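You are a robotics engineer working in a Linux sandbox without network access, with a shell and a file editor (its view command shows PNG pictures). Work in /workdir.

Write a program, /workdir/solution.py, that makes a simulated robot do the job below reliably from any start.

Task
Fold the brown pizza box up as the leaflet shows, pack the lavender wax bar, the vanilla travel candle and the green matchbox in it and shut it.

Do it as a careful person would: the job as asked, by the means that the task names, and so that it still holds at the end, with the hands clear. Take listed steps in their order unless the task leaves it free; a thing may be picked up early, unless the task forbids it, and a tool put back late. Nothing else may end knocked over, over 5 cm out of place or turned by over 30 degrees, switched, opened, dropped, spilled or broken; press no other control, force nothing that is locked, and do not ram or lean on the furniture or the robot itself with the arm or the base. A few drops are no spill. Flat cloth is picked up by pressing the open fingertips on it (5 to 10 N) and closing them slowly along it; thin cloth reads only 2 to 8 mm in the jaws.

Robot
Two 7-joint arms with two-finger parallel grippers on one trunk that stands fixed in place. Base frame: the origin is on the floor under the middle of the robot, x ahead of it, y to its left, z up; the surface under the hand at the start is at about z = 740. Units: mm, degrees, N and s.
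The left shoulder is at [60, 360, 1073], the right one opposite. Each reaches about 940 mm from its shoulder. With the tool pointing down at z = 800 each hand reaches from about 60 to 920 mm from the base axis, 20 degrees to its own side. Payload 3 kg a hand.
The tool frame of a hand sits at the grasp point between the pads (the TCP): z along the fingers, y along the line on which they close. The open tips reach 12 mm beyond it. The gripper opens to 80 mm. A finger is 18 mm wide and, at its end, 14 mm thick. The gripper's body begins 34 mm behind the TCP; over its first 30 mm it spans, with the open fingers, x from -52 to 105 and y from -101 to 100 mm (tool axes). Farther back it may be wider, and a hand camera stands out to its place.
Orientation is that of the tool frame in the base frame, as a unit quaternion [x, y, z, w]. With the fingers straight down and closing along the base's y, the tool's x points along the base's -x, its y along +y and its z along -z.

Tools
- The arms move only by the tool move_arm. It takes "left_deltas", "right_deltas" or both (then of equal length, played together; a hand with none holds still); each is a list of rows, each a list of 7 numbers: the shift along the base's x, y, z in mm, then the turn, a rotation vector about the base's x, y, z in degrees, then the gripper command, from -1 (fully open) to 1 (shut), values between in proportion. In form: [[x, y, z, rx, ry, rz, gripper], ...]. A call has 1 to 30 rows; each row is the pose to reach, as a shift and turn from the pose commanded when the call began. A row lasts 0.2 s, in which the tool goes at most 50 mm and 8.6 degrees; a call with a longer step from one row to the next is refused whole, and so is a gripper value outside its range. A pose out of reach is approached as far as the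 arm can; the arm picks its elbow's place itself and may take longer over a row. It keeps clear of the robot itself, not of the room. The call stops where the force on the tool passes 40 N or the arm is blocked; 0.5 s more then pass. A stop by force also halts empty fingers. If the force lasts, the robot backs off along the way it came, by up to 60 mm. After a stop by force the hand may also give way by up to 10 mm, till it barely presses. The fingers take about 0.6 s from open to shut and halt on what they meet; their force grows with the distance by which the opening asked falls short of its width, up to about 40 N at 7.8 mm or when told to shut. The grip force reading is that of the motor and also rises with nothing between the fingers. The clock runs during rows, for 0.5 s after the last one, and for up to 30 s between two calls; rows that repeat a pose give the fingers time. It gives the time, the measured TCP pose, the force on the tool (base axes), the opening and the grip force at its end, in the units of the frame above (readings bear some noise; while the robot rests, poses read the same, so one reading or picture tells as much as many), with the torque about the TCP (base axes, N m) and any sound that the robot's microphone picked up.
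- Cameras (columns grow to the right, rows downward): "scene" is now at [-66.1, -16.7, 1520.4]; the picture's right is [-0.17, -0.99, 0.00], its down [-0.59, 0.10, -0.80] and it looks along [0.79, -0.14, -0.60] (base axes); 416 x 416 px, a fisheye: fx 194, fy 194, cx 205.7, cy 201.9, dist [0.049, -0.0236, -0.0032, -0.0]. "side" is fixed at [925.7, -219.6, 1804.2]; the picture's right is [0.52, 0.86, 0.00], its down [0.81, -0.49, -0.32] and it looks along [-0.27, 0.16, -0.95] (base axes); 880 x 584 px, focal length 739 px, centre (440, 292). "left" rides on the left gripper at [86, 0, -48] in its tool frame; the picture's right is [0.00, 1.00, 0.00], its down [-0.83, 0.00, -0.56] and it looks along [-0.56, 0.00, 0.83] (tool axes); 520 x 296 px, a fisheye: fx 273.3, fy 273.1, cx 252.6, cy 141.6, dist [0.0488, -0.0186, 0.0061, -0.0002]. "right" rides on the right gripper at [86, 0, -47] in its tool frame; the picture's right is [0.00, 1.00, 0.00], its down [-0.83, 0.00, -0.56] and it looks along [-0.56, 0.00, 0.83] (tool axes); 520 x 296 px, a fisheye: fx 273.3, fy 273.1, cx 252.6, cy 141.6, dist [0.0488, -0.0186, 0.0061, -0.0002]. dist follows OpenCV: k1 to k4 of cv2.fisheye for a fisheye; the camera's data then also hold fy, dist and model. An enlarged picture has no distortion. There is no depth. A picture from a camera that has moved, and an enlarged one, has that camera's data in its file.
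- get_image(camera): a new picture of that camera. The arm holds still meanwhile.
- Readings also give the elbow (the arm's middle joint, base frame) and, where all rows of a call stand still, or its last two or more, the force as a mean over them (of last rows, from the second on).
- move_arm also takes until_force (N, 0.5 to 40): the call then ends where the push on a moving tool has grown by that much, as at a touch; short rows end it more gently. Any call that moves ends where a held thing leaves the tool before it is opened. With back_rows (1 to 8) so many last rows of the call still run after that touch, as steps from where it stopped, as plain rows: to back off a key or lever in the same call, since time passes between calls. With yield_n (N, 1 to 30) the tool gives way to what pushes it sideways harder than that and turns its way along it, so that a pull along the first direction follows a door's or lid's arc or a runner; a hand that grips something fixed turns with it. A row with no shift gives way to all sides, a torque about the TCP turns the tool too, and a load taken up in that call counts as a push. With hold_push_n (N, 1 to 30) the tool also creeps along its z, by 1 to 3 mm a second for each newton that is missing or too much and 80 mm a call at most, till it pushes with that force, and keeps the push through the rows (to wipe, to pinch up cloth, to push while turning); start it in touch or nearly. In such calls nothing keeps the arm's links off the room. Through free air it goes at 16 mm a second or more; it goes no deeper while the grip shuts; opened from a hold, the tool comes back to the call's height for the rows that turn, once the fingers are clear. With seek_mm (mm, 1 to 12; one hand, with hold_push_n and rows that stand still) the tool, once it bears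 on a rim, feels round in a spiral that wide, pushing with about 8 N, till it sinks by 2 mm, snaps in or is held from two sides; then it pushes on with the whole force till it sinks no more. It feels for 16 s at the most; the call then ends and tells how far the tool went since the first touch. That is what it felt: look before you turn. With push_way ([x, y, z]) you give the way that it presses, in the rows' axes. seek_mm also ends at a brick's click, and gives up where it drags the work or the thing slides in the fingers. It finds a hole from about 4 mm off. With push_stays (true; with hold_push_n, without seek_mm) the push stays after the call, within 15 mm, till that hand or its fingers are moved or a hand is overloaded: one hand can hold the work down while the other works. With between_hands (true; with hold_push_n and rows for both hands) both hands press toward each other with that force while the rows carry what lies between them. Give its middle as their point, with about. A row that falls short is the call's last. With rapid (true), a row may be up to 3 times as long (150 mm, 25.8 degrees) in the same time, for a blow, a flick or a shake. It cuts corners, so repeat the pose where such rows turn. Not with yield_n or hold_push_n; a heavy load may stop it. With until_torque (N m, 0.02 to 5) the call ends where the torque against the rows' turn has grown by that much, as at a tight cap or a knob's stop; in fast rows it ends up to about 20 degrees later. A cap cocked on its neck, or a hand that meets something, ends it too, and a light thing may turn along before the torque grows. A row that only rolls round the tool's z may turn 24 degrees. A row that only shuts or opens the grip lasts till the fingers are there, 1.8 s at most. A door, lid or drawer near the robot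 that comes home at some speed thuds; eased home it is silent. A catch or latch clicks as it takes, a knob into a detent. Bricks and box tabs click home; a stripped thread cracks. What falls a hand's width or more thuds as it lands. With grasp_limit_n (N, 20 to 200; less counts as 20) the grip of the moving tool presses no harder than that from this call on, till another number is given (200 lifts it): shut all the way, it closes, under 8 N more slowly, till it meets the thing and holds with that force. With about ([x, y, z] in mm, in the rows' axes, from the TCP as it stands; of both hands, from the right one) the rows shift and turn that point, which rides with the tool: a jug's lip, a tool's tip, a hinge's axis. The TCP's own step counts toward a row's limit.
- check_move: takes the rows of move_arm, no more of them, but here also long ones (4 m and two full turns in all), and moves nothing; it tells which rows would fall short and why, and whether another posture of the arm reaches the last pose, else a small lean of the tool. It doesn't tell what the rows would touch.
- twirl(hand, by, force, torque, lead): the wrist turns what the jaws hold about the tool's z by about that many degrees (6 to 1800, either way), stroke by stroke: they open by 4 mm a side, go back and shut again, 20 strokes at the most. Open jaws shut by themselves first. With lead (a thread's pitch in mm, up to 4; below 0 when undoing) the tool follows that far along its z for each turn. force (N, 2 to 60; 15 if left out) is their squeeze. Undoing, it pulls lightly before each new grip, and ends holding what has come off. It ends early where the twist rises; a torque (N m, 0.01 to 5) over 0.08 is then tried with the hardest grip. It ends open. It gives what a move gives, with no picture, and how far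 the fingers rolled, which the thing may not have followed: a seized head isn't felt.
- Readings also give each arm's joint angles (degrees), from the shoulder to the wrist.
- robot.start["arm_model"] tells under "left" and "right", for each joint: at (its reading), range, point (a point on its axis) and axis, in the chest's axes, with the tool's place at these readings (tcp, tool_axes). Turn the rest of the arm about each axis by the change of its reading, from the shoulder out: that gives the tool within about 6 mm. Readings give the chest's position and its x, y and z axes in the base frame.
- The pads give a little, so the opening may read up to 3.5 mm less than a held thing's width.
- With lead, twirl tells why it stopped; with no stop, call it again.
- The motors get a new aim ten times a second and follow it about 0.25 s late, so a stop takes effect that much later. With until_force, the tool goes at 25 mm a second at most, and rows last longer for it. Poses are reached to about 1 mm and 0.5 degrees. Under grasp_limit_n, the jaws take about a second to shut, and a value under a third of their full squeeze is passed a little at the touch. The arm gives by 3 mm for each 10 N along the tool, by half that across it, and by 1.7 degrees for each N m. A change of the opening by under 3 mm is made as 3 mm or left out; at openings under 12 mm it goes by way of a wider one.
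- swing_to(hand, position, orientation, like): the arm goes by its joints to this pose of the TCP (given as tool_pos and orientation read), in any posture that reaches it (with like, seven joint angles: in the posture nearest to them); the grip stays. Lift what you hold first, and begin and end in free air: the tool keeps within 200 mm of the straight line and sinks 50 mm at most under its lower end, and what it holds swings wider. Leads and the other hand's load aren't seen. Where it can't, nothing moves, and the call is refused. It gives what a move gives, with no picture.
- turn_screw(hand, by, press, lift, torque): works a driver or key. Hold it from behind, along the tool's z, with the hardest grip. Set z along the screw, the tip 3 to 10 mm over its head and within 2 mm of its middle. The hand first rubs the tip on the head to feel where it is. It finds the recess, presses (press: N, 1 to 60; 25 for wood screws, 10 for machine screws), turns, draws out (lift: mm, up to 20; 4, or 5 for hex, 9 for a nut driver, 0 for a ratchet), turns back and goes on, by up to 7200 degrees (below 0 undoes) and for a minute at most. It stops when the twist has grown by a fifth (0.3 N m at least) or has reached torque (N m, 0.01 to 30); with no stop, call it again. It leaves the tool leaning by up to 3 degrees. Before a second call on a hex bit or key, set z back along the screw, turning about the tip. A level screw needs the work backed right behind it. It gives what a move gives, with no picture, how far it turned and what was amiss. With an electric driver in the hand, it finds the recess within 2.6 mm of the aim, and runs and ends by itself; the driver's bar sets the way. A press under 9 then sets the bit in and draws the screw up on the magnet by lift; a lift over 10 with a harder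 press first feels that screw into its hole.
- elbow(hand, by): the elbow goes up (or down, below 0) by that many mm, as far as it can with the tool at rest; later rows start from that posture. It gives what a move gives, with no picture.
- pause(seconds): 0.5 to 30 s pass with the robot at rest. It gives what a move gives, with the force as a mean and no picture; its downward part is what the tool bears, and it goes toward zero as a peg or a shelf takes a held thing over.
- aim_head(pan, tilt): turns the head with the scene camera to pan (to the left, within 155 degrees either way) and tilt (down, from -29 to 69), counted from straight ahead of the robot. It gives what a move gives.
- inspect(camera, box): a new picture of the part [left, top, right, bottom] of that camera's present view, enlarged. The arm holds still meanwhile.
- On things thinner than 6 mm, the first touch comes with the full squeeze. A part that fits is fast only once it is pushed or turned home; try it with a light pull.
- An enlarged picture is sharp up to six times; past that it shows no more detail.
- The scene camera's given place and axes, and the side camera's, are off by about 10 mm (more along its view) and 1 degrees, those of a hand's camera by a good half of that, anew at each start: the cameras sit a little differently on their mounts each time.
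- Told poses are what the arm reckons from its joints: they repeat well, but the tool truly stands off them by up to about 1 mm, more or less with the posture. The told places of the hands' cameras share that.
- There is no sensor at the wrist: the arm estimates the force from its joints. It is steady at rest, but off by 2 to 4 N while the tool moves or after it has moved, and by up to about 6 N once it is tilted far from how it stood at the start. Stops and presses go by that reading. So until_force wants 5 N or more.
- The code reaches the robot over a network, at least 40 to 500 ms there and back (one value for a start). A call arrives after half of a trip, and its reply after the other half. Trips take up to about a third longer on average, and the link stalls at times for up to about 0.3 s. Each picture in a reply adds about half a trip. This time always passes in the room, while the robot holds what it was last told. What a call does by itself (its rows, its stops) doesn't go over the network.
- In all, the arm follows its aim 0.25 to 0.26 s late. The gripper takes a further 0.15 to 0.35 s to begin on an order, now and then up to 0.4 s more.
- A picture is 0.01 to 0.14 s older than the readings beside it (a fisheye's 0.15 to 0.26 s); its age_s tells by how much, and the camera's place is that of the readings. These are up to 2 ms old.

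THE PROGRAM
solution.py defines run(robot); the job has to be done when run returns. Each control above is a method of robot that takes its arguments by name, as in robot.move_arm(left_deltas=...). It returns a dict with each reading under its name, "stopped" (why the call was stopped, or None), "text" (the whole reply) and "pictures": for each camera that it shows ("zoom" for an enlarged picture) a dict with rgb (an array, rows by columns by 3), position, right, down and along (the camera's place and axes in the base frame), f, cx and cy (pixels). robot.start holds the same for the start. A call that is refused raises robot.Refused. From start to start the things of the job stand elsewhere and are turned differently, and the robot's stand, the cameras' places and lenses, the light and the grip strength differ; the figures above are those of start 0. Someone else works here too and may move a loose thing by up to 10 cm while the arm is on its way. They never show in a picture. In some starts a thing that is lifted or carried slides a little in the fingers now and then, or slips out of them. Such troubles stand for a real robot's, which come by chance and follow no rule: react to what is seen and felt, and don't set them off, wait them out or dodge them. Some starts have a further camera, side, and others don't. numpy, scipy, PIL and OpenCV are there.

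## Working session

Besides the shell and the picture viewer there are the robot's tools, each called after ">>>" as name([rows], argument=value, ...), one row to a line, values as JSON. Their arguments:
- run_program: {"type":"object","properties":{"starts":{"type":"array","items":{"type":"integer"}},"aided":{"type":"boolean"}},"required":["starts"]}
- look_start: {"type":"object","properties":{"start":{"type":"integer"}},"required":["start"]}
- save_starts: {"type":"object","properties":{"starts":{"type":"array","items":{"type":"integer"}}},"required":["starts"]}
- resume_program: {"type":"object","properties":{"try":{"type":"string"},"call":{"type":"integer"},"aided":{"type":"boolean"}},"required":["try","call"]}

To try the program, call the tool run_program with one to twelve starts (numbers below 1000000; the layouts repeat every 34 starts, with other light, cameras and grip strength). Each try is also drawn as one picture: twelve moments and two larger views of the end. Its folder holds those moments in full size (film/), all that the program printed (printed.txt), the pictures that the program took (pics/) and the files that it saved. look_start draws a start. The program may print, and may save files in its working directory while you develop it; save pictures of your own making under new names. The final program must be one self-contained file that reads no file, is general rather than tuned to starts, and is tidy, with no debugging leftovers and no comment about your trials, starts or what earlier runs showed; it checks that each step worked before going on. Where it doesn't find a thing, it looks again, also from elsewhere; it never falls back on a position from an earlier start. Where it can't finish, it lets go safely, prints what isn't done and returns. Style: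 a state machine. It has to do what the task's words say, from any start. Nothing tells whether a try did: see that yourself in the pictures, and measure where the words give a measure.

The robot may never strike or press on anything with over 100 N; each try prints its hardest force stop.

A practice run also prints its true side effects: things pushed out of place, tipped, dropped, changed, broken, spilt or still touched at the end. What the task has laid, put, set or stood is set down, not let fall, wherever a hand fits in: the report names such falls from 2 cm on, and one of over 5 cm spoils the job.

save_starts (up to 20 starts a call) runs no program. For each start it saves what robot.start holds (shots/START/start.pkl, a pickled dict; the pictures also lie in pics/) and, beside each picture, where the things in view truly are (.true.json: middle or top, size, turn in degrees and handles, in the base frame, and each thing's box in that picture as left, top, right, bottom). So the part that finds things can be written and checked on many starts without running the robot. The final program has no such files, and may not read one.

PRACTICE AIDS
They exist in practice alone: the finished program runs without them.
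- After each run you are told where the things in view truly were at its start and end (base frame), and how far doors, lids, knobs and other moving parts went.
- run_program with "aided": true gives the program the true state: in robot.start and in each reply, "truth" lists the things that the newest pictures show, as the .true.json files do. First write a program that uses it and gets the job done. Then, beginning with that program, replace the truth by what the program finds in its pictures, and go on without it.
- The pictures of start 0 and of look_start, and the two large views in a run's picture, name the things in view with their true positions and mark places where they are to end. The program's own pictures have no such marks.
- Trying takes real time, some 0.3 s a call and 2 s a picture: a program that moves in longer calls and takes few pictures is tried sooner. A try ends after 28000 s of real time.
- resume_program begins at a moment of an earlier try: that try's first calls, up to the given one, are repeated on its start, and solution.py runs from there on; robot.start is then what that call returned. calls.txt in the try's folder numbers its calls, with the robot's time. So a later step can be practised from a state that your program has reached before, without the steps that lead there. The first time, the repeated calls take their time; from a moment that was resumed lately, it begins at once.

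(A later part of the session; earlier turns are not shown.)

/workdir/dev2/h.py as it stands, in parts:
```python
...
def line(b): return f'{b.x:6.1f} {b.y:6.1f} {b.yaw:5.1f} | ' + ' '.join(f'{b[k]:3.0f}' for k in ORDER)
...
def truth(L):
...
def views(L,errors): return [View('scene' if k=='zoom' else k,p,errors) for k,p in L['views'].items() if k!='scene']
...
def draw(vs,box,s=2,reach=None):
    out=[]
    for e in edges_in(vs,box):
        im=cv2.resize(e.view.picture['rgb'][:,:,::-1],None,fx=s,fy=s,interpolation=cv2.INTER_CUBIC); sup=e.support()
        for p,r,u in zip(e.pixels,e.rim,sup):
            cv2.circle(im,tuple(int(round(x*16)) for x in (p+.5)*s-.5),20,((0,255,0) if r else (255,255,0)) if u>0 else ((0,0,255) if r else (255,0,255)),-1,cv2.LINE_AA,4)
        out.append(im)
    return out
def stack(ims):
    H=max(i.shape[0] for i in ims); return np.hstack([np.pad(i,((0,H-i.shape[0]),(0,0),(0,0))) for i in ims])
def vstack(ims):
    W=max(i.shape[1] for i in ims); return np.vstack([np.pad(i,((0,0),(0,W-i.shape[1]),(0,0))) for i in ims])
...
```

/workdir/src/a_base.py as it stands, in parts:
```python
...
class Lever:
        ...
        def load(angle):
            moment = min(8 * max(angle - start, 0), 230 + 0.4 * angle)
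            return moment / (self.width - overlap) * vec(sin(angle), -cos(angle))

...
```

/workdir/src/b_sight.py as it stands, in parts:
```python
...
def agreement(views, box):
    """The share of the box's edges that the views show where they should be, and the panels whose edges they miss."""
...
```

```bash
cd /workdir; sed -n 420,576p src/c_job.py; cat src/shim_log.py src/shim_real.py
```

```text
        if not 1.2 < arms.opening(LEFT) < 8:
            raise Snag('the flap is not in the fingers')
        marks = [start, *np.array([(max(rise, 4), 0, 62, 8), (max(rise, 14), 0, 48, 10), (max(rise, 38), 0, 46, 10),
                                   (65, 0, 45, 6), (88, 0, 44, 4)])]
        for a, b in zip(marks, marks[1:]):
            arms.move(LEFT, *[on_flap(*mark) for mark in between(a, b, 7)])
        arms.wait(8)
        arms.move(LEFT, *[on_flap(*mark) for mark in between(marks[-1], end, 10)])
        arms.grip(LEFT, gap(40))
        arms.move(LEFT, on_flap(*end, 90, gap(40)))
        arms.shift(RIGHT, 20 * GIVE * Z, step=3)
        self.release_side(RIGHT)
        return False

    def pack(self):
        for good in GOODS:
            found = self.sight.find_packed(good, self.box)
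            if not found or self.is_in_the_way(good, found):
                self.attempt(f'pack the {good.name}', 6)
                self.carry(good, found or self.seek(good))
                return False
        return True

    def is_in_the_way(self, good, found):
        """Whether a good in the box lies off its place, and where the fingers can take it again."""
        place = self.box.to_box(found.place)[:2]
        skew = 0 if good.length == good.width else (found.azimuth - self.box.yaw - good.camera + 90) % 180 - 90
        astray = np.abs(place - good.spot).max() > 13 or abs(skew) > 15
        room = 78 - np.abs(place) - np.abs(heading(found.azimuth - self.box.yaw + 90)[:2]) * (good.width / 2 + 21)
        return astray and room.min() > 0 and self.attempts[f'pack the {good.name}'] < 4

    def seek(self, good):
        """Looks for a good on the table, and again with the right hand elsewhere."""
        found = self.sight.find_on_table(good, self.box)
        for y in (-330, -120):
            if not found:
                self.arms.move(RIGHT, *[Pose(vec(self.sight.table_edge + 90, y, TABLE + 260), stance(180), OPEN)] * 3)
                found = self.sight.find_on_table(good, self.box)
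        if not found:
            raise Snag(f'the {good.name} is nowhere to be seen')
        return found

    def carry(self, good, found):
        box, arms = self.box, self.arms
        wide = gap(good.width + (24 if found.place[2] == TABLE else 12))

        def over(z, grip=wide):
            axes = stance(270 if good.length == good.width else 180 + found.azimuth % 180)
            return Pose(found.place + z * Z - axes @ TIP, axes, grip)

        def in_box(z):
            return box.pose((*good.spot, CARD + z), stance(good.camera))

        def check_grip():
            if abs(arms.opening(RIGHT) - good.width) > 5:
                raise Slipped(f'the {good.name} is not in the fingers')

        for _ in range(3):
            arms.move(RIGHT, *[over(110)] * 3)
            aimed_at, found = found.place, self.sight.find_below(good, found.place)
            if not found:
                raise Snag(f'the {good.name} is not under the hand')
            if np.linalg.norm(found.place - aimed_at) < 15:
                break
        arms.move(RIGHT, over(45), over(7))
        arms.grip(RIGHT, SHUT, grasp_limit_n=20)
        check_grip()
        try:
            arms.move(RIGHT, over(68, SHUT), in_box(65))
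            check_grip()
            arms.move(RIGHT, in_box(20))
        finally:
            self.set_down(in_box(6.5).at[2])
        arms.grip(RIGHT, gap(good.width + 8))
        arms.shift(RIGHT, 110 * Z)

    def set_down(self, height):
        """Lowers what the right hand holds until it rests, at the latest with the TCP at this height."""
        aim = self.arms.aims[RIGHT]
        if self.arms.opening(RIGHT) > 20:
            with contextlib.suppress(Snag):
                self.arms.move(RIGHT, aim.shifted((height - aim.at[2]) * Z), step=2.5, until_force=10)

    def shut_lid(self):
        """Swings the lid over, tucks its flap behind the front wall and presses the lid level."""
        box, arms = self.box, self.arms
        if box['back wall'] > 80 and box['back wall'] + box['lid'] > 175:
            return True
        self.attempt('shut the lid', 4)
        self.sight.expect({'back wall': 89, 'lid': 91, 'flap': 89})

        def lid_crease(wall):
            return vec(0, 86.5, CREASE) + 48.2 * spoke(wall)

        def behind_lid(wall, lid, clearance=0):
            slope = wall + lid
            place = lid_crease(wall) + 164.4 * spoke(slope) + 1.5 * spoke(slope - 90) - 16 * spoke(max(slope, 45))
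            return box.pose(place + 25 * X + clearance, stance(90, 45), point=TIP - FINGER[0] * X)

        def on_flap(rise, flap, clearance=0):
            """The right fingers on the flap's outer face, with the lid `rise` degrees above level."""
            slope = 180 - rise
            place = lid_crease(89) + 162.9 * spoke(slope) + 20 * spoke(slope + flap) + 1.5 * spoke(slope + flap - 90)
            return box.pose(place - 25 * X + clearance, stance(270, np.interp(rise, (10, 36), (35, 22))),
                            point=TIP - FINGER[0] * X)

        def astride(rise, clearance=0):
            """The open left hand, with one finger behind the back wall and the other on the lid."""
            lean = rise + 8.5
            return box.pose(vec(30, 88.5, 38) + 40 * spoke(180 - lean) + clearance, stance(180, lean, 90), OPEN)

        def on_front(v, z):
            return box.pose((0, v, z), stance(270, 40))

        start = vec(box['back wall'] - 4, box['lid'])
        arms.go(right=[on_front(-110, 100), on_front(-86, 56)],
                left=[behind_lid(*start, vec(0, 70, 110)), behind_lid(*start, 50 * Y)])
        arms.move(RIGHT, on_front(-86, 43), step=1.5)
        arms.move(LEFT, behind_lid(*start), step=10)
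        marks = [start, *(vec(wall, max(lid, start[1])) for wall, lid in ((55, 5), (85, 12), (90, 25), (90, 40), (90, 51)))]
        arms.move(LEFT, *[behind_lid(*angles) for a, b in zip(marks, marks[1:]) for angles in between(a, b, 5)])

        arms.shift(RIGHT, 12 * Z, step=3)
        arms.move(RIGHT, on_front(-136, 73), on_front(-146, 173).shifted(box.axes @ (-25 * X)),
                  on_flap(39, 62, 20 * spoke(120)), on_flap(39, 62, 4 * spoke(120)))
        arms.move(RIGHT, on_flap(36, 66), step=4)
        arms.move(LEFT, behind_lid(90, 51, 25 * spoke(50)), box.pose((30, 110, 178), stance(90, 45)),
                  astride(38, vec(0, 45, 70)))
        arms.move(LEFT, astride(38, vec(0, 10, 10)))
        arms.move(LEFT, astride(36), step=3)

        marks = np.array([(36, 66), (29, 80), (23, 96), (18, 108), (13, 108), (9.5, 104)])
        for a, b in zip(marks, marks[1:]):
            arms.go(right=[on_flap(*angles) for angles in between(a, b, 4)],
                    left=[astride(rise - 1) for rise, _ in between(a, b, 4)])
        arms.move(RIGHT, on_flap(9.5, 104, 14 * spoke(165)), step=3)
        arms.move(LEFT, astride(1), swing=1.5)
        arms.wait(10)
        arms.move(LEFT, astride(6), swing=2)
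        arms.move(LEFT, astride(6, vec(0, 10, 5)), step=2)
        arms.go(right=on_flap(9.5, 104, vec(0, -70, 100)), left=astride(10, vec(0, 60, 120)))
        return False


def run(robot):
    job, state = Job(robot), State.SURVEY
    try:
        while state is not State.DONE:
            state = job.step(state)
        print('The box is folded, packed and shut.')
    except GiveUp as reason:
        states = list(State)
        print(f'Stopped: {reason}. Not done:', ', '.join(s.value for s in states[states.index(state):-1]))
        try:
            job.clear_hands()
        except GiveUp:
            pass


# ======================================================================== development only
import pickle, sys, time, traceback
LOG = []; TRUTH = {}; TRACE = open('trace.txt', 'w')
TNAME = {'left side': 'near side', 'right side': 'far side', 'left back ear': 'near back ear', 'right back ear': 'far back ear',
         'left front ear': 'near front ear', 'right front ear': 'far front ear', 'left lid wing': 'near wing', 'right lid wing': 'far wing', 'lid flap': 'flap'}
ORDER = ['near side', 'far side', 'near back ear', 'far back ear', 'near front ear', 'far front ear', 'front wall', 'wall top', 'inner wall', 'near wing', 'far wing', 'flap', 'back wall', 'lid']
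CUR = {'state': None, 'n': 0}
def trace(*a): print(*a, file=TRACE, flush=True)
def note_truth(r):
    tr = r.get('truth')
    if tr is None: return
    for t in (tr['things'] if isinstance(tr, dict) else tr):
        n = t['name'].replace('brown pizza box', '').strip() or 'box'
        TRUTH[TNAME.get(n, n)] = dict(t, n=CUR['n'])
class Spy:
    def __init__(s, robot): s.__dict__['robot'] = robot; note_truth(robot.start)
    def __getattr__(s, name):
        f = getattr(s.robot, name)
        if name in ('start', 'Refused'): return f
        def g(**kw):
            r = f(**kw); CUR['n'] += 1; note_truth(r)
            fr = [(x.name, x.lineno) for x in traceback.extract_stack()[:-1] if x.filename.endswith('solution.py')]
            e = {k: v for k, v in r.items() if k not in ('pictures', 'arm_model', 'truth', 'text')}
            e.update(n=CUR['n'], call=name, state=CUR['state'], stack=fr, T={k: dict(v) for k, v in TRUTH.items()}, kw={k: v for k, v in kw.items() if 'deltas' not in k})
            if r.get('stopped') or (name == 'move_arm' and 'out of reach' in r['text']):
                e['text'] = r['text']; trace('  STOP', CUR['n'], [x for x in fr if x[0] not in ('call', 'play', 'go', 'move', 'run', 'step', 'run0')][-3:], (r.get('stopped') or ' '.join(l for l in r['text'].split('\n') if 'reach' in l))[:150].replace('\n', ' '))
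            if r.get('heard'): trace('  heard', CUR['n'], r['heard'])
            LOG.append(e); return r
        return g
def true_box():
    t = TRUTH['box']
    return Box(t['centre'][0], t['centre'][1], t['yaw'], {k: TRUTH[k]['now'] if k in TRUTH else 0.0 for k in PANELS if k != 'floor'})
def line(b): return f'{b.x:.1f} {b.y:.1f} {b.yaw:.1f} | ' + ' '.join(f'{b[k]:.0f}' for k in ORDER)
step0 = Job.step
def step(self, state):
    CUR['state'] = state.name
    if STOP_AT and state.name == STOP_AT: return State.DONE
    n = CUR['n']; new = step0(self, state)
    if CUR['n'] > n and self.box:
        trace(CUR['n'], state.name, 'seen', line(self.box), CUR.get('note', ''))
        if 'box' in TRUTH and not CUR.get('stub'): trace(CUR['n'], ' ' * len(state.name), 'true', line(true_box()))
    return new
Job.step = step
STOP_AT = None; START_AT = None
run0 = run
def run(robot):
    t = time.time()
    try:
        if START_AT:
            job, state = Job(Spy(robot)), State[START_AT]; resume(job)
            while state is not State.DONE: state = job.step(state)
        else: run0(Spy(robot))
    finally:
        trace('calls', CUR['n'], 'seconds', round(time.time() - t))
        pickle.dump(LOG, open('log.pkl', 'wb'))

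LOOKS = [0]
def keep(kind, views, sight):
    LOOKS[0] += 1
    pickle.dump(dict(kind=kind, n=CUR['n'], state=CUR['state'], views={('zoom' if v.camera == 'scene' else v.camera): v.picture for v in views},
                     T={k: dict(v) for k, v in TRUTH.items()}, expected=dict(CUR.get('expected', {})), errors={k: np.array(v) for k, v in sight.errors.items()}), open(f'look{LOOKS[0]:02d}.pkl', 'wb'))
def wrap(cls, name):
    def deco(g):
        f = getattr(cls, name); setattr(cls, name, lambda s, *a, **k: g(s, f, *a, **k))
    return deco
@wrap(Sight, 'take')
def _(s, f, camera): v = f(s, camera); CUR.setdefault('taken', []).append(v); return v
@wrap(Sight, 'zoom')
def _(s, f, p): v = f(s, p); CUR.setdefault('taken', []).append(v); return v
@wrap(Sight, 'find_box')
def _(s, f, box):
    CUR['expected'] = dict(s.expected); t = time.process_time(); b = f(s, box); keep('follow' if box else 'survey', s.views, s)
    CUR['note'] = f'{time.process_time() - t:.1f}s ' + (f'{agreement(s.views, b)}' if b else 'NOT FOUND')
    if not b: trace('  not found')
    return b
@wrap(Sight, 'calibrate')
def _(s, f, views, box):
    keep('calib', views[2:4], s); keep('calib', views[4:6], s); b = f(s, views, box)
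    trace('  edge', round(s.table_edge, 1), {k: np.round(v, 1).tolist() for k, v in s.errors.items()}); return b
def goods_note(kind):
    def g(s, f, good, *a):
        CUR['taken'] = []; r = f(s, good, *a); t = TRUTH.get(good.name)
        if CUR['taken']: keep(kind + ' ' + good.name, CUR['taken'], s)
        if r or kind != 'packed': trace('  ', kind, good.name[:8], r and (np.round(r.place[:2], 1).tolist(), round(float(r.azimuth), 1), round(float(r.clarity), 2)), t and (t['centre'], t['yaw'], t['tilt']))
        return r
    return g
wrap(Sight, 'find_packed')(goods_note('packed')); wrap(Sight, 'find_on_table')(goods_note('goods')); wrap(Sight, 'find_below')(goods_note('close'))
@wrap(Job, 'set_down')
def _(s, f, h): keep('held', [s.sight.take(RIGHT)], s.sight); return f(s, h)
def resume(job):
    """RESUME: look (a saved look's path holding camera errors), edge, clicks"""
    s = job.sight; s.errors.update(pickle.load(open(RESUME['look'], 'rb'))['errors']); s.calibrated = True
    s.table_edge = RESUME['edge']; s.first_sighting = True; job.arms.clicks = RESUME.get('clicks', 0)
    s.hand_views(); job.box = true_box(); job.box = s.find_box(job.box)
```

```bash
cd /workdir; cat src/b_sight.py
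```

```text
# ---------------------------------------------------------------------------- seeing

CAMERA_SPREAD = {'scene': (10, 1), LEFT: (5, 0.6), RIGHT: (5, 0.6)}  # how far each may be off, in place and turn
MIDDLE = (620, 20)  # of the stretch of table that both hands reach


def unit(vectors):
    return vectors / np.maximum(np.linalg.norm(vectors, axis=-1, keepdims=True), 1e-9)


def dots(a, b):
    return (a * b).sum(-1)


class View:
    """A picture and its camera. `errors` tells for each camera how far it sits off its told pose,
    as a shift and a turn."""

    def __init__(self, camera, picture, errors):
        self.camera, self.picture, self.errors = camera, picture, errors
        self.axes = np.column_stack([picture[key] for key in ('right', 'down', 'along')])
        self.mount = self.axes if camera in HANDS else np.eye(3)
        self.colour = np.log(cv2.GaussianBlur(picture['rgb'].astype(np.float32), (0, 0), 0.7) + 8)
        self.brown = self.colour[..., 0] - self.colour[..., 2]
        self.light = self.colour.mean(2)

    def eye(self):
        return vec(*self.picture['position']) + self.mount @ self.errors[self.camera][:3]

    def project(self, points):
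        picture = self.picture
        ray = (points - self.eye()) @ (turn(self.mount @ self.errors[self.camera][3:], 1) @ self.axes)
        if picture.get('model') == 'fisheye':
            aside = np.maximum(np.hypot(ray[..., 0], ray[..., 1]), 1e-9)
            angle = np.arctan2(aside, ray[..., 2])
            scale = angle * np.polyval([*picture['dist'][::-1], 1], angle ** 2) / aside
        else:
            scale = 1 / np.maximum(ray[..., 2], 1)
        focus = picture['f'], picture.get('fy', picture['f'])
        return ray[..., :2] * scale[..., None] * focus + (picture['cx'], picture['cy'])

    def shows(self, pixels, margin=3):
        return ((pixels > margin) & (pixels < vec(*self.brown.shape[::-1]) - 1 - margin)).all(-1)

    @staticmethod
    def read(image, pixels):
        """The image at a two-dimensional array of pixels."""
        return cv2.remap(image, pixels.astype(np.float32), None, cv2.INTER_LINEAR, borderMode=cv2.BORDER_REPLICATE)


class Outline:
    """Points spread along the edges of all the panels."""

    def __init__(self, spacing=6):
        owners, frames = [], []
        self.bounds = np.zeros((len(PANELS), 3, 7))
        for owner, panel in enumerate(PANELS.values()):
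            corners = np.array([vec(*corner, 0) for corner in panel.outline])
            for k, (a, b) in enumerate(zip(corners, np.roll(corners, -1, 0))):
                out = unit(np.cross(b - a, Z))
                out *= np.sign(out @ (a - corners.mean(0)))
                self.bounds[owner, :, k] = out[0], out[1], -out @ a
                count = int(np.linalg.norm(b - a) / spacing)
                for t in (np.arange(count) + 0.5) / max(count, 1):
                    owners.append(owner)
                    frames.append((a + (b - a) * t, unit(b - a), out, Z))
        self.owner, self.frames = np.array(owners), np.array(frames)
        u, v = np.abs(self.frames[:, 0, 0]), self.frames[:, 0, 1]
        self.frames[(v < -186) & (u > 26) & (u < 63), 0, 1] -= 3  # the inner wall's tabs

    def placed(self, box):
        """Each point's place, the way along its edge, the way out of its panel and the panel's normal."""
        axes, origins = map(np.array, zip(*box.mounts().values()))
        frames = self.frames @ axes[self.owner].transpose(0, 2, 1)
        frames[:, 0] += origins[self.owner]
        return frames.transpose(1, 0, 2), axes, origins

    def first_hits(self, axes, origins, eye, targets):
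        """The panel that each ray from the eye through a target meets first, and how far behind the target."""
        start = (eye - origins)[:, None] @ axes
        way = (targets - eye) @ axes
        reach = -start[..., 2] / np.where(way[..., 2] == 0, 1e-9, way[..., 2])
        hits = start + reach[..., None] * way
        hits[..., 2] = 1
        reach[((hits @ self.bounds).max(2) > 0) | (reach < 0)] = np.inf
        return reach.argmin(0), (reach.min(0) - 1) * np.linalg.norm(targets - eye, axis=1)


OUTLINE = Outline()


class Edges:
    """The outline's points at which a view should show an edge: a rim against the background, or a
    step from card to card."""

    def __init__(self, view, placed):
        (points, along, out, normals), axes, origins = placed
        self.view, eye = view, view.eye()
        across = np.cross(unit(points - eye), along)
        length, across = np.linalg.norm(across, axis=1), unit(across)
        across *= np.sign(dots(across, out))[:, None]
        panels, behind = OUTLINE.first_hits(axes, origins, eye, np.vstack([points - 2 * across, points + 5 * across]))
        count = len(points)
        rim = np.isinf(behind[count:])
        thickness = across * (rim * CARD / 2 * np.abs(dots(across, normals)))[:, None]
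        pixels = view.project(np.stack([points + thickness, points + thickness + along, points + thickness + across]))
        self.index = np.flatnonzero((panels[:count] == OUTLINE.owner) & np.isfinite(behind[:count])
                                    & (behind[count:] > 9) & (length > 0.4) & view.shows(pixels[0]))
        pixels = pixels[:, self.index]
        self.points, self.across = points[self.index], across[self.index]
        self.thickness, self.pixels = thickness[self.index], pixels[0]
        self.rim = rim[self.index]
        self.weight = length[self.index] * np.where(self.rim, 1, 0.5)
        self.normals = unit(pixels[1] - pixels[0])[:, ::-1] * (1, -1)
        self.normals *= np.sign(dots(self.normals, pixels[2] - pixels[0]))[:, None]

    def contrast(self, shifts, half):
        """How clear an edge is at each shift along the normals; 1 is the least that counts as one."""
        if not len(self.index):
            return np.zeros((0, len(shifts)))

        def step(image):
            inner, outer = (self.view.read(image, self.pixels[:, None] + self.normals[:, None] * (shifts + by)[:, None])
                            for by in (-half, half))
            return inner - outer

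        return np.where(self.rim[:, None], step(self.view.brown) / 0.14, np.abs(step(self.view.light)) / 0.09)

    def support(self):
        """For each point, from -1 to 1, whether the picture has an edge there."""
        return sum(np.clip(self.contrast(vec(0), half)[:, 0] - 1, -1, 1) for half in (2, 4.5)) / 2

    def match(self, reach):
        """The pixels of the edges found within `reach` along the normals, and how much each counts."""
        shifts = np.arange(-reach, reach + 1.0)
        contrast = self.contrast(shifts, 1.5)
        peaks = (contrast[:, 1:-1] >= contrast[:, :-2]) & (contrast[:, 1:-1] >= contrast[:, 2:])
        merit = peaks * np.minimum(contrast[:, 1:-1], 3) / (1 + (shifts[1:-1] / reach) ** 2)
        rows, best = np.arange(len(merit)), merit.argmax(1) + 1
        before, peak, after = (contrast[rows, best + by] for by in (-1, 0, 1))
        shift = shifts[best] + np.clip((after - before) / np.maximum(2 * (2 * peak - before - after), 1e-6), -1, 1)
        return self.pixels + self.normals * shift[:, None], self.weight * np.clip(merit[rows, best - 1] - 0.5, 0, 1)


def edges_in(views, box):
    placed = OUTLINE.placed(box)
    return [Edges(view, placed) for view in views]


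def evidence(views, box):
    return sum(edges.weight @ edges.support() for edges in edges_in(views, box))


def agreement(views, box):
    """The share of the box's edges that the views show where they should be, and the panels whose edges they miss."""
    seen, count = np.zeros((2, len(PANELS)))
    for edges in edges_in(views, box):
        np.add.at(seen, OUTLINE.owner[edges.index], edges.weight * (edges.support() > 0))
        np.add.at(count, OUTLINE.owner[edges.index], edges.weight)
    return seen.sum() / max(count.sum(), 100), [name for name, s, c in zip(PANELS, seen, count) if c > 12 and s < 0.4 * c]


def refine(views, box, reaches, slack, cameras=()):
    """Fits the box to the edges near where it should show them, by robust least squares.

    `slack` tells how many degrees each panel may be off; the errors of `cameras` are fitted too.
    """
    panels, errors = list(slack), views[0].errors
    values = vec(box.x, box.y, box.yaw, *(box[panel] for panel in panels), *(e for c in cameras for e in errors[c]))
    usual = np.concatenate([values[:3 + len(panels)], np.zeros(6 * len(cameras))])
    spread = vec(50, 50, 20, *slack.values(), *(s for c in cameras for s in np.repeat(CAMERA_SPREAD[c], 3)))

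    def taken(values):
        errors.update(zip(cameras, values[3 + len(panels):].reshape(-1, 6)))
        return Box(*values[:3], {**box.angles, **dict(zip(panels, values[3:]))})

    for reach in reaches:
        sets = edges_in(views, taken(values))
        found, weights = zip(*(edges.match(reach) for edges in sets))

        def misses(values):
            points = OUTLINE.placed(taken(values))[0][0]
            return np.concatenate([dots(edges.view.project(points[edges.index] + edges.thickness) - pixels, edges.normals)
                                   for edges, pixels in zip(sets, found)])

        miss = misses(values)
        slopes = np.column_stack([(misses(values + 0.1 * way) - miss) / 0.1 for way in np.eye(len(values))])
        change = np.zeros(len(values))
        for _ in range(4):
            weight = 0.3 * np.concatenate(weights) / (1 + ((miss + slopes @ change) / (reach / 4)) ** 2)
            change = np.linalg.solve(slopes.T * weight @ slopes + np.diag(spread ** -2),
                                     (usual - values) / spread ** 2 - slopes.T @ (weight * miss))
        values = values + change
    return taken(values)


def search(views, box, reach, swing):
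    """Tries the box, folded as it is, at all places within `reach` and all turns within `swing`."""
    steps = np.arange(-reach, reach + 1, 12.0)
    shifts = np.stack(np.meshgrid(steps, steps, [0.0]), -1).reshape(-1, 1, 3)
    best = -np.inf, box
    for yaw in box.yaw + np.arange(-swing, swing + 1, 5):
        score = np.zeros(len(shifts))
        for edges in edges_in(views, Box(box.x, box.y, yaw, box.angles)):
            points, across = edges.points[edges.rim][::4], edges.across[edges.rim][::4]
            if len(points):
                inner, outer = (edges.view.project(points + by * across + shifts) for by in (-14, 14))
                step = edges.view.read(edges.view.brown, inner) - edges.view.read(edges.view.brown, outer)
                score += (np.clip(step - 0.1, -0.1, 0.6) * edges.view.shows(inner) * edges.view.shows(outer)).sum(1)
        if score.max() > best[0]:
            best = score.max(), Box(*(box.origin + shifts[score.argmax(), 0])[:2], yaw, box.angles)
    return best[1]


def scan(views, box, panels):
    """Tries panels at all angles, parents first, and keeps what the views bear out best."""
    def best(panel, trials):
        return max([box, *map(box.folded, trials)],
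                   key=lambda trial: evidence(views, trial) - min(0.4 * abs(trial[panel] - box[panel]), 6))

    for panel in [name for name in box.angles if name in panels and name != 'inner wall']:
        tied = ('wall top', 'inner wall') if panel == 'wall top' else (panel,)
        step = 2 if panel in ('back wall', 'lid') else 4
        box = best(panel, [dict.fromkeys(tied, angle) for angle in np.arange(0, 109, step)])
        if panel == 'lid':  # the two creases can trade their angles while the lid's end stays where it is
            box = best(panel, [{'back wall': box['back wall'] + by, 'lid': box['lid'] - 1.3 * by}
                               for by in np.arange(-24, 25, 3)])
    return box


def track(views, box, expected):
    """The box as the views show it, given how it was and the angles that were worked toward."""
    slack = {name: 6 if name in expected else 3 for name in box.angles}

    def guesses():
        starts = [box.folded(expected), box] if expected else [box]
        yield from starts
        yield from (search(views, start, 132, 30) for start in starts)

    fits = []
    for guess in guesses():
        fit = refine(views, scan(views, refine(views, guess, (12, 8, 5), {}), expected), (6, 4, 3), slack)
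        share, astray = agreement(views, fit)
        if astray and share > 0.7:
            fit = refine(views, scan(views, fit, astray), (6, 4, 3), slack)
            share, astray = agreement(views, fit)
        fits.append(fit)
        if share > 0.88 and not astray:
            break
    return max(fits, key=lambda fit: evidence(views, fit))


def find_table_edge(views, box):
    """The x at which the brownish floor gives way to the blue table top in the hands' views."""
    xs, profile = np.arange(box.x - 350, box.x - 60), 0
    for view in (view for view in views if view.camera in HANDS):
        ys = view.eye()[1] + view.axes[1, 2] * np.arange(-50, 600, 4)
        pixels = view.project(np.stack(np.broadcast_arrays(xs[:, None], ys, TABLE), -1))
        brown, shown = view.read(view.brown, pixels), view.shows(pixels)
        profile += (np.clip(brown[:-4] - brown[4:], 0, 0.2) * shown[:-4] * shown[4:] * (brown[4:] < 0)).sum(1)
    return xs[np.argmax(np.convolve(profile, [1, 2, 1], 'same'))] + 2


Find = namedtuple('Find', 'place azimuth clarity')


def silhouette(good):
    """Points on a good's outline where its own colour shows, and the outward way at each."""
    if good.length == good.width:
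        out = np.array([heading(azimuth) for azimuth in range(0, 360, 18)])
        return out * good.width / 2, out
    half = vec(good.length, good.width, 0) / 2
    marks = [(half * (end, t, 0), end * X) for end in (-1, 1) for t in (-0.7, -0.25, 0.25, 0.7)]
    marks += [(half * (t, side, 0), side * Y) for side in (-1, 1) for t in (-0.85, -0.6, 0.6, 0.85)]
    return map(np.array, zip(*marks))


def stands_out(good, inner, outer):
    """How clearly a step between two log colours leads from that good to its background."""
    def purple(colour):
        return (colour[..., 0] + colour[..., 2]) / 2 - colour[..., 1]

    step = inner - outer
    if good.hue:
        return np.minimum(good.hue * purple(step), good.hue * purple(inner)) / 0.12
    return np.maximum((step[..., 0] - step[..., 2]) / 0.2, step.mean(-1) / 0.4) * (purple(outer) < 0.1)


def find_good(view, good, middle, reach, foot=TABLE):
    """The place within `reach` (along x and y) of `middle` at which a view shows a good best."""
    points, out = silhouette(good)
    is_round = good.length == good.width
    spans, azimuths = np.broadcast_to(reach, 2), [0] if is_round else range(0, 180, 20)
    place = vec(*middle[:2], foot)
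    for step in (8, 3, 1, 0.5):
        xs, ys = (np.arange(-span, span + step / 2, step) for span in spans)
        places = place + np.stack(np.meshgrid(xs, ys, [0.0]), -1).reshape(-1, 1, 3)
        marks = []
        for azimuth in azimuths:
            way = out @ turn(Z, azimuth).T
            inner, outer = (places + points @ turn(Z, azimuth).T + by * (2.5 + step / 2) * way for by in (-1, 1))
            outer[..., 2] += good.height * (dots(view.eye() - outer, way) < 0)
            inner, outer = view.project(inner + good.height * Z), view.project(outer)
            steps = stands_out(good, view.read(view.colour, inner), view.read(view.colour, outer))
            marks.append(np.tanh(np.maximum(steps, 0)) * view.shows(outer))
        turned, shifted = np.unravel_index(np.mean(marks, 2).argmax(), (len(azimuths), len(places)))
        place, azimuth = places[shifted, 0], azimuths[turned]
        spans, azimuths = (step, step), [0] if is_round else azimuth + step * np.arange(-2, 2.1, 0.5)
    return Find(place, azimuth, np.sort(marks[turned][shifted])[:len(points) // 2].mean())


class Sight:
    """Takes the pictures, and keeps what is known about the cameras and the table."""

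    def __init__(self, robot, arms):
        self.robot = robot
        self.errors = {camera: np.zeros(6) for camera in CAMERA_SPREAD}
        self.calibrated = False
        self.table_edge = None
        self.expected, self.goal = {}, None
        self.views, self.first_sighting = [], None
        arms.call('aim_head', pan=8, tilt=48)
        arms.wait(0.5)
        self.overview = self.take('scene')

    def take(self, camera):
        return View(camera, self.robot.get_image(camera=camera)['pictures'][camera], self.errors)

    def zoom(self, points):
        """An enlarged view from the head that takes in these points."""
        pixels = self.overview.project(np.array(points, float))
        middle, half = (pixels.min(0) + pixels.max(0)) / 2, np.ptp(pixels, axis=0).max() / 2
        frame = np.clip([middle - half, middle + half], 0, self.overview.brown.shape[::-1]).astype(int)
        return View('scene', self.robot.inspect(camera='scene', box=frame.ravel().tolist())['pictures']['zoom'], self.errors)

    def zoom_on(self, box):
        return self.zoom(box.to_base([(u, v, z) for u in (-150, 150) for v in (-210, 360) for z in (0, 60)]))

    def hand_views(self):
        return [self.take(hand) for hand in HANDS]

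    def expect(self, angles):
        """Notes the angles that the next attempt works toward."""
        self.expected.update(angles)

    def expect_move(self, goal):
        self.goal = goal

    def find_box(self, box):
        """The box as it is now, given how it was; None if it isn't seen."""
        if self.calibrated:
            guess = (self.goal or box).folded(box.angles)
            self.views = [self.zoom_on(guess), *self.hand_views()]
            found = track(self.views, guess, self.expected)
        else:
            self.views = [self.zoom([(x, y, TABLE) for x in (400, 900) for y in (-400, 520)]), *self.hand_views()]
            self.errors.update({camera: np.zeros(6) for camera in self.errors})
            found = search(self.views, Box(*MIDDLE), 264, 50)
            found = refine(self.views, found, (24, 16, 10, 6, 4, 3), {}, list(self.errors))
        if agreement(self.views, found)[0] < 0.72:
            return None
        self.expected, self.goal = {}, None
        if not self.first_sighting:
            self.first_sighting = self.views, found
            self.table_edge = find_table_edge(*self.first_sighting)
        return found

    def calibrate(self, views, box):
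        """Fits the cameras' errors to views of the flat blank from many sides."""
        views = [self.zoom_on(box), *views]
        found = refine(views, box, (16, 10, 6, 4, 3, 3), {}, list(self.errors))
        if agreement(views, found)[0] < 0.85:
            raise Snag('the views of the flat box do not agree')
        self.calibrated = True
        self.table_edge = find_table_edge(*self.first_sighting)
        return found

    @staticmethod
    def clearest(finds):
        best = max(finds, key=lambda find: find.clarity)
        return best if best.clarity > 0.52 else None

    def find_packed(self, good, box):
        """Where the newest views show a good lying in the box, if they do."""
        return self.clearest(find_good(view, good, box.origin, 60, TABLE + CARD) for view in self.views)

    def find_on_table(self, good, box):
        middle, reach = vec(self.table_edge + 200, box.y - 290), vec(200, 400)
        corners = [(*middle + reach * (x, y), TABLE) for x in (-1, 1) for y in (-1, 1)]
        return self.clearest(find_good(view, good, middle, reach) for view in (self.zoom(corners), self.take(RIGHT)))

    def find_below(self, good, place):
        """Where the right hand's camera shows a good that should lie at about this place."""
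        return self.clearest([find_good(self.take(RIGHT), good, place, 110, place[2])])
```

```bash
cd /workdir; cat runs/070_start0/trace.txt | cut -c1-190; echo; grep -A12 LOCK_FRONT runs/070_start6/trace.txt | cut -c1-190 | head -30
```

```text
7 SURVEY seen 661.0 -56.8 -5.5 | 0 0 0 0 0 0 0 0 0 0 0 0 0 0 2.5s (np.float64(0.9720938934446722), [])
7        true 660.0 -54.0 -6.0 | 0 0 0 0 -0 -0 -0 -0 0 0 0 0 -0 0
18 PLACE seen 553.9 134.6 -1.9 | 0 0 0 0 0 0 0 0 0 0 0 0 0 0 2.2s (np.float64(0.892731761572914), ['back wall'])
18       true 553.0 137.0 -2.0 | 0 0 0 0 0 0 0 0 -0 0 0 0 -0 0
28 PLACE seen 539.4 134.0 -0.9 | 0 0 0 0 0 0 0 0 0 0 0 0 0 0 2.4s (np.float64(0.961360857806661), [])
28       true 538.0 137.0 -1.0 | 0 0 0 0 0 0 -0 0 -0 0 0 0 -0 0
  edge 452.0 {'scene': [0.4, -1.4, 12.4, -0.2, -1.1, 0.8], 'left': [0.6, -2.3, -1.8, -0.2, 0.1, -0.1], 'right': [2.2, 2.5, 0.5, -0.1, 0.1, 0.6]}
39 CALIBRATE seen 538.0 137.1 -0.8 | 0 0 0 0 0 0 0 0 0 0 0 0 0 0 2.4s (np.float64(0.961360857806661), [])
39           true 538.0 137.0 -1.0 | 0 0 0 0 0 0 -0 0 -0 0 0 0 -0 0
67 RAISE_SIDES seen 535.7 136.7 -1.1 | 27 -0 -0 0 0 -0 0 -0 -0 1 1 -1 1 -1 0.6s (np.float64(0.9480507009738316), [])
67             true 536.0 137.0 -1.0 | 26 0 0 0 0 0 0 0 -0 0 0 0 0 -0
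108 RAISE_SIDES seen 535.9 135.8 -1.1 | 27 30 -0 -1 0 -1 0 -0 -1 1 1 -2 1 -1 0.6s (np.float64(0.9421148373403156), [])
108             true 536.0 136.0 -1.0 | 26 30 0 0 0 0 0 0 -0 0 0 0 -0 0
136 BEND_SIDES seen 534.2 136.0 -1.1 | 27 82 -0 -1 0 -0 0 -1 -1 1 1 -2 1 -1 0.6s (np.float64(0.940762317701582), [])
136            true 534.0 136.0 -1.0 | 26 81 0 -1 0 -1 0 -0 0 0 0 0 -0 0
164 BEND_SIDES seen 533.5 136.3 -1.8 | 77 82 0 -0 -0 -0 0 -1 -1 1 0 -2 1 -1 0.6s (np.float64(0.9455118107772219), [])
164            true 533.0 136.0 -2.0 | 76 81 0 -1 0 -1 0 -0 0 0 0 0 -0 0
180 EARS seen 534.2 136.7 -1.7 | 77 82 89 -0 -1 -0 -0 -1 -1 1 0 -2 1 -1 0.7s (np.float64(0.9337586631423319), [])
180      true 534.0 136.0 -2.0 | 76 81 91 -1 0 -1 0 -0 0 0 0 0 -0 0
196 EARS seen 534.8 136.7 -1.6 | 77 83 89 90 -1 -0 -0 -1 -1 1 0 -2 0 -0 0.5s (np.float64(0.9376106897859315), [])
196      true 534.0 136.0 -2.0 | 76 82 91 92 0 -1 0 -0 0 0 0 0 -0 0
212 EARS seen 535.4 136.7 -1.5 | 77 83 89 90 87 -0 -0 -0 -0 1 0 -2 1 -1 0.6s (np.float64(0.9468138005343707), [])
212      true 535.0 137.0 -2.0 | 76 81 91 91 87 -1 0 -0 0 0 0 0 0 -0
228 EARS seen 536.1 136.3 -1.3 | 77 83 89 90 87 89 -0 -0 -0 1 0 -2 1 -1 0.7s (np.float64(0.9475271053469497), [])
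228      true 536.0 136.0 -1.0 | 76 82 91 91 87 87 0 -0 0 0 0 0 -0 0
252 RAISE_FRONT seen 537.3 137.1 -1.0 | 77 83 88 90 87 88 10 2 1 1 0 -2 1 -1 1.0s (np.float64(0.9446488994847104), [])
252             true 537.0 137.0 -1.0 | 76 81 87 91 87 87 10 3 1 0 0 0 -0 0
  STOP 262 [('lock_front', 1154), ('insist', 1134)] stopped in row 4 (right hand): the held thing left the tool; the commanded pose is now the measured one
  heard 273 click, click
287 LOCK_FRONT seen 538.2 137.3 -0.9 | 91 91 86 90 89 90 91 94 95 0 0 -2 0 -1 2.5s (np.float64(0.9529281391756473), [])
287            true 538.0 137.0 -1.0 | 90 89 87 91 90 90 89 89 90 0 0 0 -0 0
298 SHIFT seen 555.1 14.8 0.1 | 89 91 86 89 89 90 92 94 95 0 -0 -1 0 0 0.2s (np.float64(0.9629751401000056), [])
298       true 555.0 14.0 0.0 | 90 89 87 91 90 90 89 89 90 0 0 0 -0 0
326 WINGS seen 551.2 14.3 0.3 | 91 91 85 89 89 90 91 94 95 26 -0 -2 1 -1 0.6s (np.float64(0.9597306982178516), [])
326       true 551.0 14.0 0.0 | 90 89 87 91 90 90 89 89 90 27 0 0 -0 -0
356 WINGS seen 548.2 13.8 0.2 | 91 91 85 89 89 90 91 94 95 96 -1 -2 1 -1 0.6s (np.float64(0.9567676688154088), [])
356       true 548.0 13.0 0.0 | 90 89 87 91 90 90 89 89 90 95 0 0 -0 0
395 WINGS seen 552.4 14.9 0.5 | 92 91 85 89 89 90 91 94 95 95 -0 -2 0 -0 0.6s (np.float64(0.9603654924771386), [])
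395       true 552.0 15.0 0.0 | 90 89 87 91 90 90 89 89 90 95 0 0 -0 -0
437 WINGS seen 556.0 17.4 1.0 | 91 91 84 89 89 90 91 94 96 95 0 -2 0 -0 0.6s (np.float64(0.9638565855968276), [])
437       true 556.0 17.0 1.0 | 89 89 87 91 90 90 89 89 90 95 1 0 -0 0
480 WINGS seen 556.4 16.7 1.5 | 91 91 84 89 89 90 91 94 96 96 29 -2 0 -0 0.6s (np.float64(0.9612318237284038), [])
480       true 556.0 16.0 1.0 | 89 89 87 91 90 90 89 89 90 95 31 0 -0 0
510 WINGS seen 556.2 15.4 1.6 | 91 91 84 89 89 90 91 94 96 96 97 -3 0 -0 0.6s (np.float64(0.9614761528975586), [])
510       true 556.0 15.0 2.0 | 89 89 87 91 90 90 89 89 90 95 96 0 -0 0
552 FLAP seen 553.9 16.9 2.0 | 91 91 84 89 89 90 91 94 96 95 97 30 -0 0 0.6s (np.float64(0.9708409207071681), [])
552      true 553.0 16.0 2.0 | 89 89 87 91 90 90 89 89 90 95 96 31 -0 0
579 FLAP seen 552.6 16.6 2.2 | 91 91 84 89 89 90 91 94 96 96 97 61 0 -0 0.5s (np.float64(0.9625806084067579), [])
579      true 552.0 16.0 2.0 | 89 89 87 91 90 90 89 89 90 95 96 62 -0 0
590 BACK_WALL seen 564.8 50.2 0.4 | 90 91 84 89 89 90 91 95 96 95 97 61 -0 0 0.2s (np.float64(0.9610548674447771), [])
590           true 565.0 50.0 0.0 | 89 89 87 91 90 90 89 89 90 95 96 62 -0 0
614 BACK_WALL seen 566.8 48.8 0.1 | 90 90 84 88 89 90 93 94 95 97 97 58 34 -0 2.1s (np.float64(0.9697584210301483), [])
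614           true 567.0 50.0 0.0 | 89 89 89 91 90 90 89 89 90 95 96 61 35 -1
   goods lavender ([624.0, -458.7], 21.5, 0.81) ([627.0, -466.0, 749.0], -159.0, 0)
   close lavender ([625.5, -464.7], 21.5, 0.97) ([627.0, -466.0, 749.0], -159.0, 0)
632 PACK seen 570.1 47.9 0.7 | 90 90 84 87 89 90 93 94 95 99 96 57 33 1 0.2s (np.float64(0.9745579151946632), [])
632      true 570.0 49.0 0.0 | 89 89 89 91 90 90 89 89 90 95 96 61 34 -1
   packed lavender ([599.6, 57.4], 90.5, 0.94) ([600.0, 59.0, 752.0], -90.0, 0)
   goods vanilla  ([585.0, -311.6], 0.0, 0.74) ([590.0, -317.0, 751.0], -169.0, 0)
   close vanilla  ([589.5, -315.6], 0.0, 1.0) ([590.0, -317.0, 751.0], -169.0, 0)
650 PACK seen 570.3 48.3 0.9 | 90 91 84 87 89 90 92 93 95 99 96 57 33 1 0.2s (np.float64(0.9707635735623239), [])
650      true 570.0 48.0 1.0 | 89 89 89 91 90 90 89 89 90 95 96 61 34 -1
   packed lavender ([596.8, 59.3], 89.5, 0.94) ([600.0, 59.0, 752.0], -90.0, 0)
   packed vanilla  ([535.3, 23.8], 0.0, 0.96) ([536.0, 26.0, 754.0], 101.0, 0)
   goods green ma ([757.0, -332.2], 130.0, 0.71) ([759.0, -338.0, 748.0], -51.0, 0)
   close green ma ([758.5, -337.2], 129.0, 0.97) ([759.0, -338.0, 748.0], -51.0, 0)
668 PACK seen 570.0 48.6 1.0 | 90 91 85 87 89 90 92 92 95 99 96 57 33 1 0.2s (np.float64(0.9698549638454885), [])
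668      true 569.0 49.0 1.0 | 89 89 89 91 90 90 89 89 90 95 96 61 34 -1
   packed lavender ([599.0, 57.1], 90.5, 0.94) ([600.0, 59.0, 752.0], -90.0, 0)
   packed vanilla  ([536.5, 25.6], 0.0, 0.93) ([535.0, 26.0, 754.0], 101.0, 0)
   packed green ma ([537.0, 87.6], 91.5, 0.87) ([536.0, 86.0, 751.0], -89.0, 0)
696 SHUT_LID seen 570.5 47.0 -2.2 | 89 92 83 87 89 90 90 92 95 99 96 72 86 92 2.0s (np.float64(0.984544088841686), [])
696          true 569.0 47.0 -2.0 | 89 89 89 89 90 90 89 89 90 95 96 88 87 92
calls 696 seconds 1242

300 LOCK_FRONT seen 534.7 129.7 -0.0 | 90 91 88 91 89 90 92 74 69 0 1 -2 0 -0 2.2s (np.float64(0.9556214974646207), [])
300            true 534.0 131.0 0.0 | 90 89 91 93 90 90 89 89 90 0 0 0 -0 0
331 LOCK_FRONT seen 535.5 129.9 0.2 | 91 91 88 91 89 90 90 76 68 0 1 -2 -0 0 2.5s (np.float64(0.955600057693718), [])
331            true 535.0 132.0 0.0 | 90 89 91 93 90 90 89 89 90 0 0 0 -0 0
362 LOCK_FRONT seen 536.4 130.3 0.5 | 91 91 88 91 90 90 91 76 70 0 1 -2 -0 0 2.4s (np.float64(0.9572604846767944), [])
362            true 536.0 132.0 0.0 | 90 89 91 93 90 90 89 89 90 0 0 0 -0 0
393 LOCK_FRONT seen 536.8 130.5 0.8 | 91 91 88 91 90 90 91 76 68 0 1 -2 0 -0 2.3s (np.float64(0.9564358243905721), [])
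393            true 536.0 132.0 0.0 | 90 89 91 92 90 90 89 89 90 0 0 0 -0 0
calls 394 seconds 781
```

```bash
cd /workdir; cat dev2/h.py; cat tools_looks.py; head -20 runs/070_start17/trace.txt | cut -c1-200; ls runs/070_start17 | head -50; nproc
```

```text
import pickle,glob,time,sys,os,numpy as np,cv2
exec(open('/workdir/src/a_base.py').read()); exec(open('/workdir/src/b_sight.py').read())
ORDER = ['near side', 'far side', 'near back ear', 'far back ear', 'near front ear', 'far front ear', 'front wall', 'wall top', 'inner wall', 'near wing', 'far wing', 'flap', 'back wall', 'lid']
def line(b): return f'{b.x:6.1f} {b.y:6.1f} {b.yaw:5.1f} | ' + ' '.join(f'{b[k]:3.0f}' for k in ORDER)
def looks(run): return [pickle.load(open(f,'rb')) for f in sorted(glob.glob(f'/workdir/runs/{run}/look*.pkl'))]
def truth(L):
    T=L['T']; t=T['box']; ang={k:T[k]['now'] if k in T else 0.0 for k in PANELS if k!='floor'}
    b0=Box(0,0,0,ang); A=[(0,0)]; B=[t['centre'][:2]]
    for k,uv in (('back wall',(0,86.5)),('front wall',(0,-86.5)),('near side',(-81.5,0)),('far side',(81.5,0)),('lid',(0,134.7)),('flap',(0,297.6)),('wall top',(0,-134.6))):
        if k in T and T[k]['n']>=L['n']-4: A.append(b0.locate(k,*uv)[:2]); B.append(T[k]['pivot'][:2])
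    A=np.array(A,float);B=np.array(B,float)
    if len(A)<3: return Box(*t['centre'][:2],t['yaw'],ang)
    a=A-A.mean(0);b=B-B.mean(0); yaw=np.degrees(np.arctan2((a[:,0]*b[:,1]-a[:,1]*b[:,0]).sum(),(a*b).sum()))
    o=B.mean(0)-turn(Z,yaw)[:2,:2]@A.mean(0); return Box(*o,yaw,ang)
def views(L,errors): return [View('scene' if k=='zoom' else k,p,errors) for k,p in L['views'].items() if k!='scene']
def fresh(): return {c:np.zeros(6) for c in ('scene',LEFT,RIGHT)}
def draw(vs,box,s=2,reach=None):
    out=[]
    for e in edges_in(vs,box):
        im=cv2.resize(e.view.picture['rgb'][:,:,::-1],None,fx=s,fy=s,interpolation=cv2.INTER_CUBIC); sup=e.support()
        for p,r,u in zip(e.pixels,e.rim,sup):
            cv2.circle(im,tuple(int(round(x*16)) for x in (p+.5)*s-.5),20,((0,255,0) if r else (255,255,0)) if u>0 else ((0,0,255) if r else (255,0,255)),-1,cv2.LINE_AA,4)
        out.append(im)
    return out
def stack(ims):
    H=max(i.shape[0] for i in ims); return np.hstack([np.pad(i,((0,H-i.shape[0]),(0,0),(0,0))) for i in ims])
def vstack(ims):
    W=max(i.shape[1] for i in ims); return np.vstack([np.pad(i,((0,0),(0,W-i.shape[1]),(0,0))) for i in ims])
RUNS=[os.path.basename(d) for d in sorted(glob.glob('/workdir/runs/06[0-7]_start*')) if os.path.exists(d+'/look07.pkl') and pickle.load(open(d+'/look01.pkl','rb'))['kind']=='survey']
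RUNS=[r for r in RUNS if r!='061_start4']
import sys,pickle,cv2,numpy as np
def strip(L):
    ims=[]
    for k in ('zoom','left','right'):
        if k in L['views']:
            im=L['views'][k]['rgb'][:,:,::-1]
            if k!='zoom': im=cv2.resize(im,(int(520*416/296),416),interpolation=cv2.INTER_CUBIC)
            ims.append(im)
    s=np.hstack(ims); o=np.zeros((416,416+2*730,3),np.uint8); o[:,:s.shape[1]]=s[:,:o.shape[1]]; return o
if __name__=='__main__':
    cv2.imwrite('v/a.png',np.vstack([strip(pickle.load(open(f'runs/{a.split(":")[0]}/look{int(a.split(":")[1]):02d}.pkl','rb'))) for a in sys.argv[1:]]))
7 SURVEY seen 674.5 39.4 13.5 | 0 0 0 0 0 0 0 0 0 0 0 0 0 0 2.3s (np.float64(0.9504984695410859), [])
7        true 671.0 39.0 14.0 | 0 0 0 0 -0 0 -0 -0 0 0 0 0 -0 0
18 PLACE seen 621.1 129.1 6.7 | 0 0 0 0 0 0 0 0 0 0 0 0 0 0 2.3s (np.float64(0.868137549496895), [])
18       true 617.0 127.0 7.0 | 0 0 0 0 0 0 0 0 0 0 0 0 -0 0
28 PLACE seen 602.6 135.6 3.6 | 0 0 0 0 0 0 0 0 0 0 0 0 0 0 2.3s (np.float64(0.8404893356093945), [])
28       true 600.0 134.0 4.0 | 0 0 0 0 0 0 -0 0 0 0 0 0 -0 0
38 PLACE seen 595.3 135.8 1.7 | 0 0 0 0 0 0 0 0 0 0 0 0 0 0 2.4s (np.float64(0.8544951660340429), [])
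38       true 593.0 134.0 2.0 | 0 0 0 0 0 0 -0 0 0 0 0 0 0 -0
53 CALIBRATE seen 595.2 135.5 1.7 | 0 0 0 0 0 0 0 0 0 0 0 0 0 0 2.3s (np.float64(0.8624867413403906), [])
53           true 593.0 134.0 2.0 | 0 0 0 0 0 0 -0 0 0 0 0 0 0 -0
68 CALIBRATE seen 595.7 135.4 1.7 | 0 0 0 0 0 0 0 0 0 0 0 0 0 0 2.4s (np.float64(0.8191277589786182), [])
68           true 593.0 134.0 2.0 | 0 0 0 0 0 0 -0 0 0 0 0 0 0 -0
  edge 500.5 {'scene': [-5.2, 1.5, 6.5, -0.0, 0.2, -0.7], 'left': [-8.8, -5.1, 13.7, -0.1, -0.1, -0.0], 'right': [-2.6, 2.4, -6.3, 0.1, 0.3, -0.7]}
79 CALIBRATE seen 592.3 133.3 2.2 | 0 0 0 0 0 0 0 0 0 0 0 0 0 0 2.4s (np.float64(0.8191277589786182), [])
79           true 593.0 134.0 2.0 | 0 0 0 0 0 0 -0 0 0 0 0 0 0 -0
108 RAISE_SIDES seen 590.5 132.2 2.0 | 27 -1 -1 -0 -0 -1 -0 -1 -1 -1 1 -1 -0 0 0.6s (np.float64(0.8977186497772232), [])
108             true 591.0 133.0 2.0 | 26 0 0 0 0 0 0 0 0 0 0 0 -0 0
146 RAISE_SIDES seen 590.7 131.0 2.0 | 27 29 -1 -1 -0 -1 0 -1 -1 -1 1 -1 -0 0 2.9s (np.float64(0.8728686926960163), [])
146             true 591.0 132.0 2.0 | 26 30 0 0 0 0 0 0 0 0 0 0 -0 0
175 BEND_SIDES seen 588.5 130.0 2.0 | 27 82 -1 -1 -0 -1 1 -2 -2 -1 1 -2 -0 0 2.9s (np.float64(0.852901915265738), [])
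calls.txt
film
film.png
log.pkl
look01.pkl
look02.pkl
look03.pkl
look04.pkl
look05.pkl
look06.pkl
look07.pkl
look08.pkl
look09.pkl
look10.pkl
look11.pkl
look12.pkl
look13.pkl
look14.pkl
look15.pkl
look16.pkl
look17.pkl
look18.pkl
look19.pkl
look20.pkl
look21.pkl
look22.pkl
look23.pkl
look24.pkl
look25.pkl
pics
printed.txt
solution.py
trace.txt
2
```

```bash
cd /workdir; cat > dev2/d1.py <<'E'
from h import *
run,k=sys.argv[1],int(sys.argv[2])
L=pickle.load(open(f'/workdir/runs/{run}/look{k:02d}.pkl','rb'))
vs=views(L,L['errors']); b=truth(L); print(L['kind'],L['state'],line(b),agreement(vs,b),[round(float(agreement([v],b)[0]),2) for v in vs])
ims=draw(vs,b)
cv2.imwrite('/workdir/v/a.png',stack([ims[0],vstack(ims[1:])]))
E
cd dev2; python3 d1.py 070_start17 15
```

```text
follow BEND_SIDES  589.5  130.7   2.2 |  26  82   0  -1   0  -1  -0  -0   0   0   0   0  -0   0 (np.float64(0.8668032718644217), []) [0.97, 0.67, 0.95]
```

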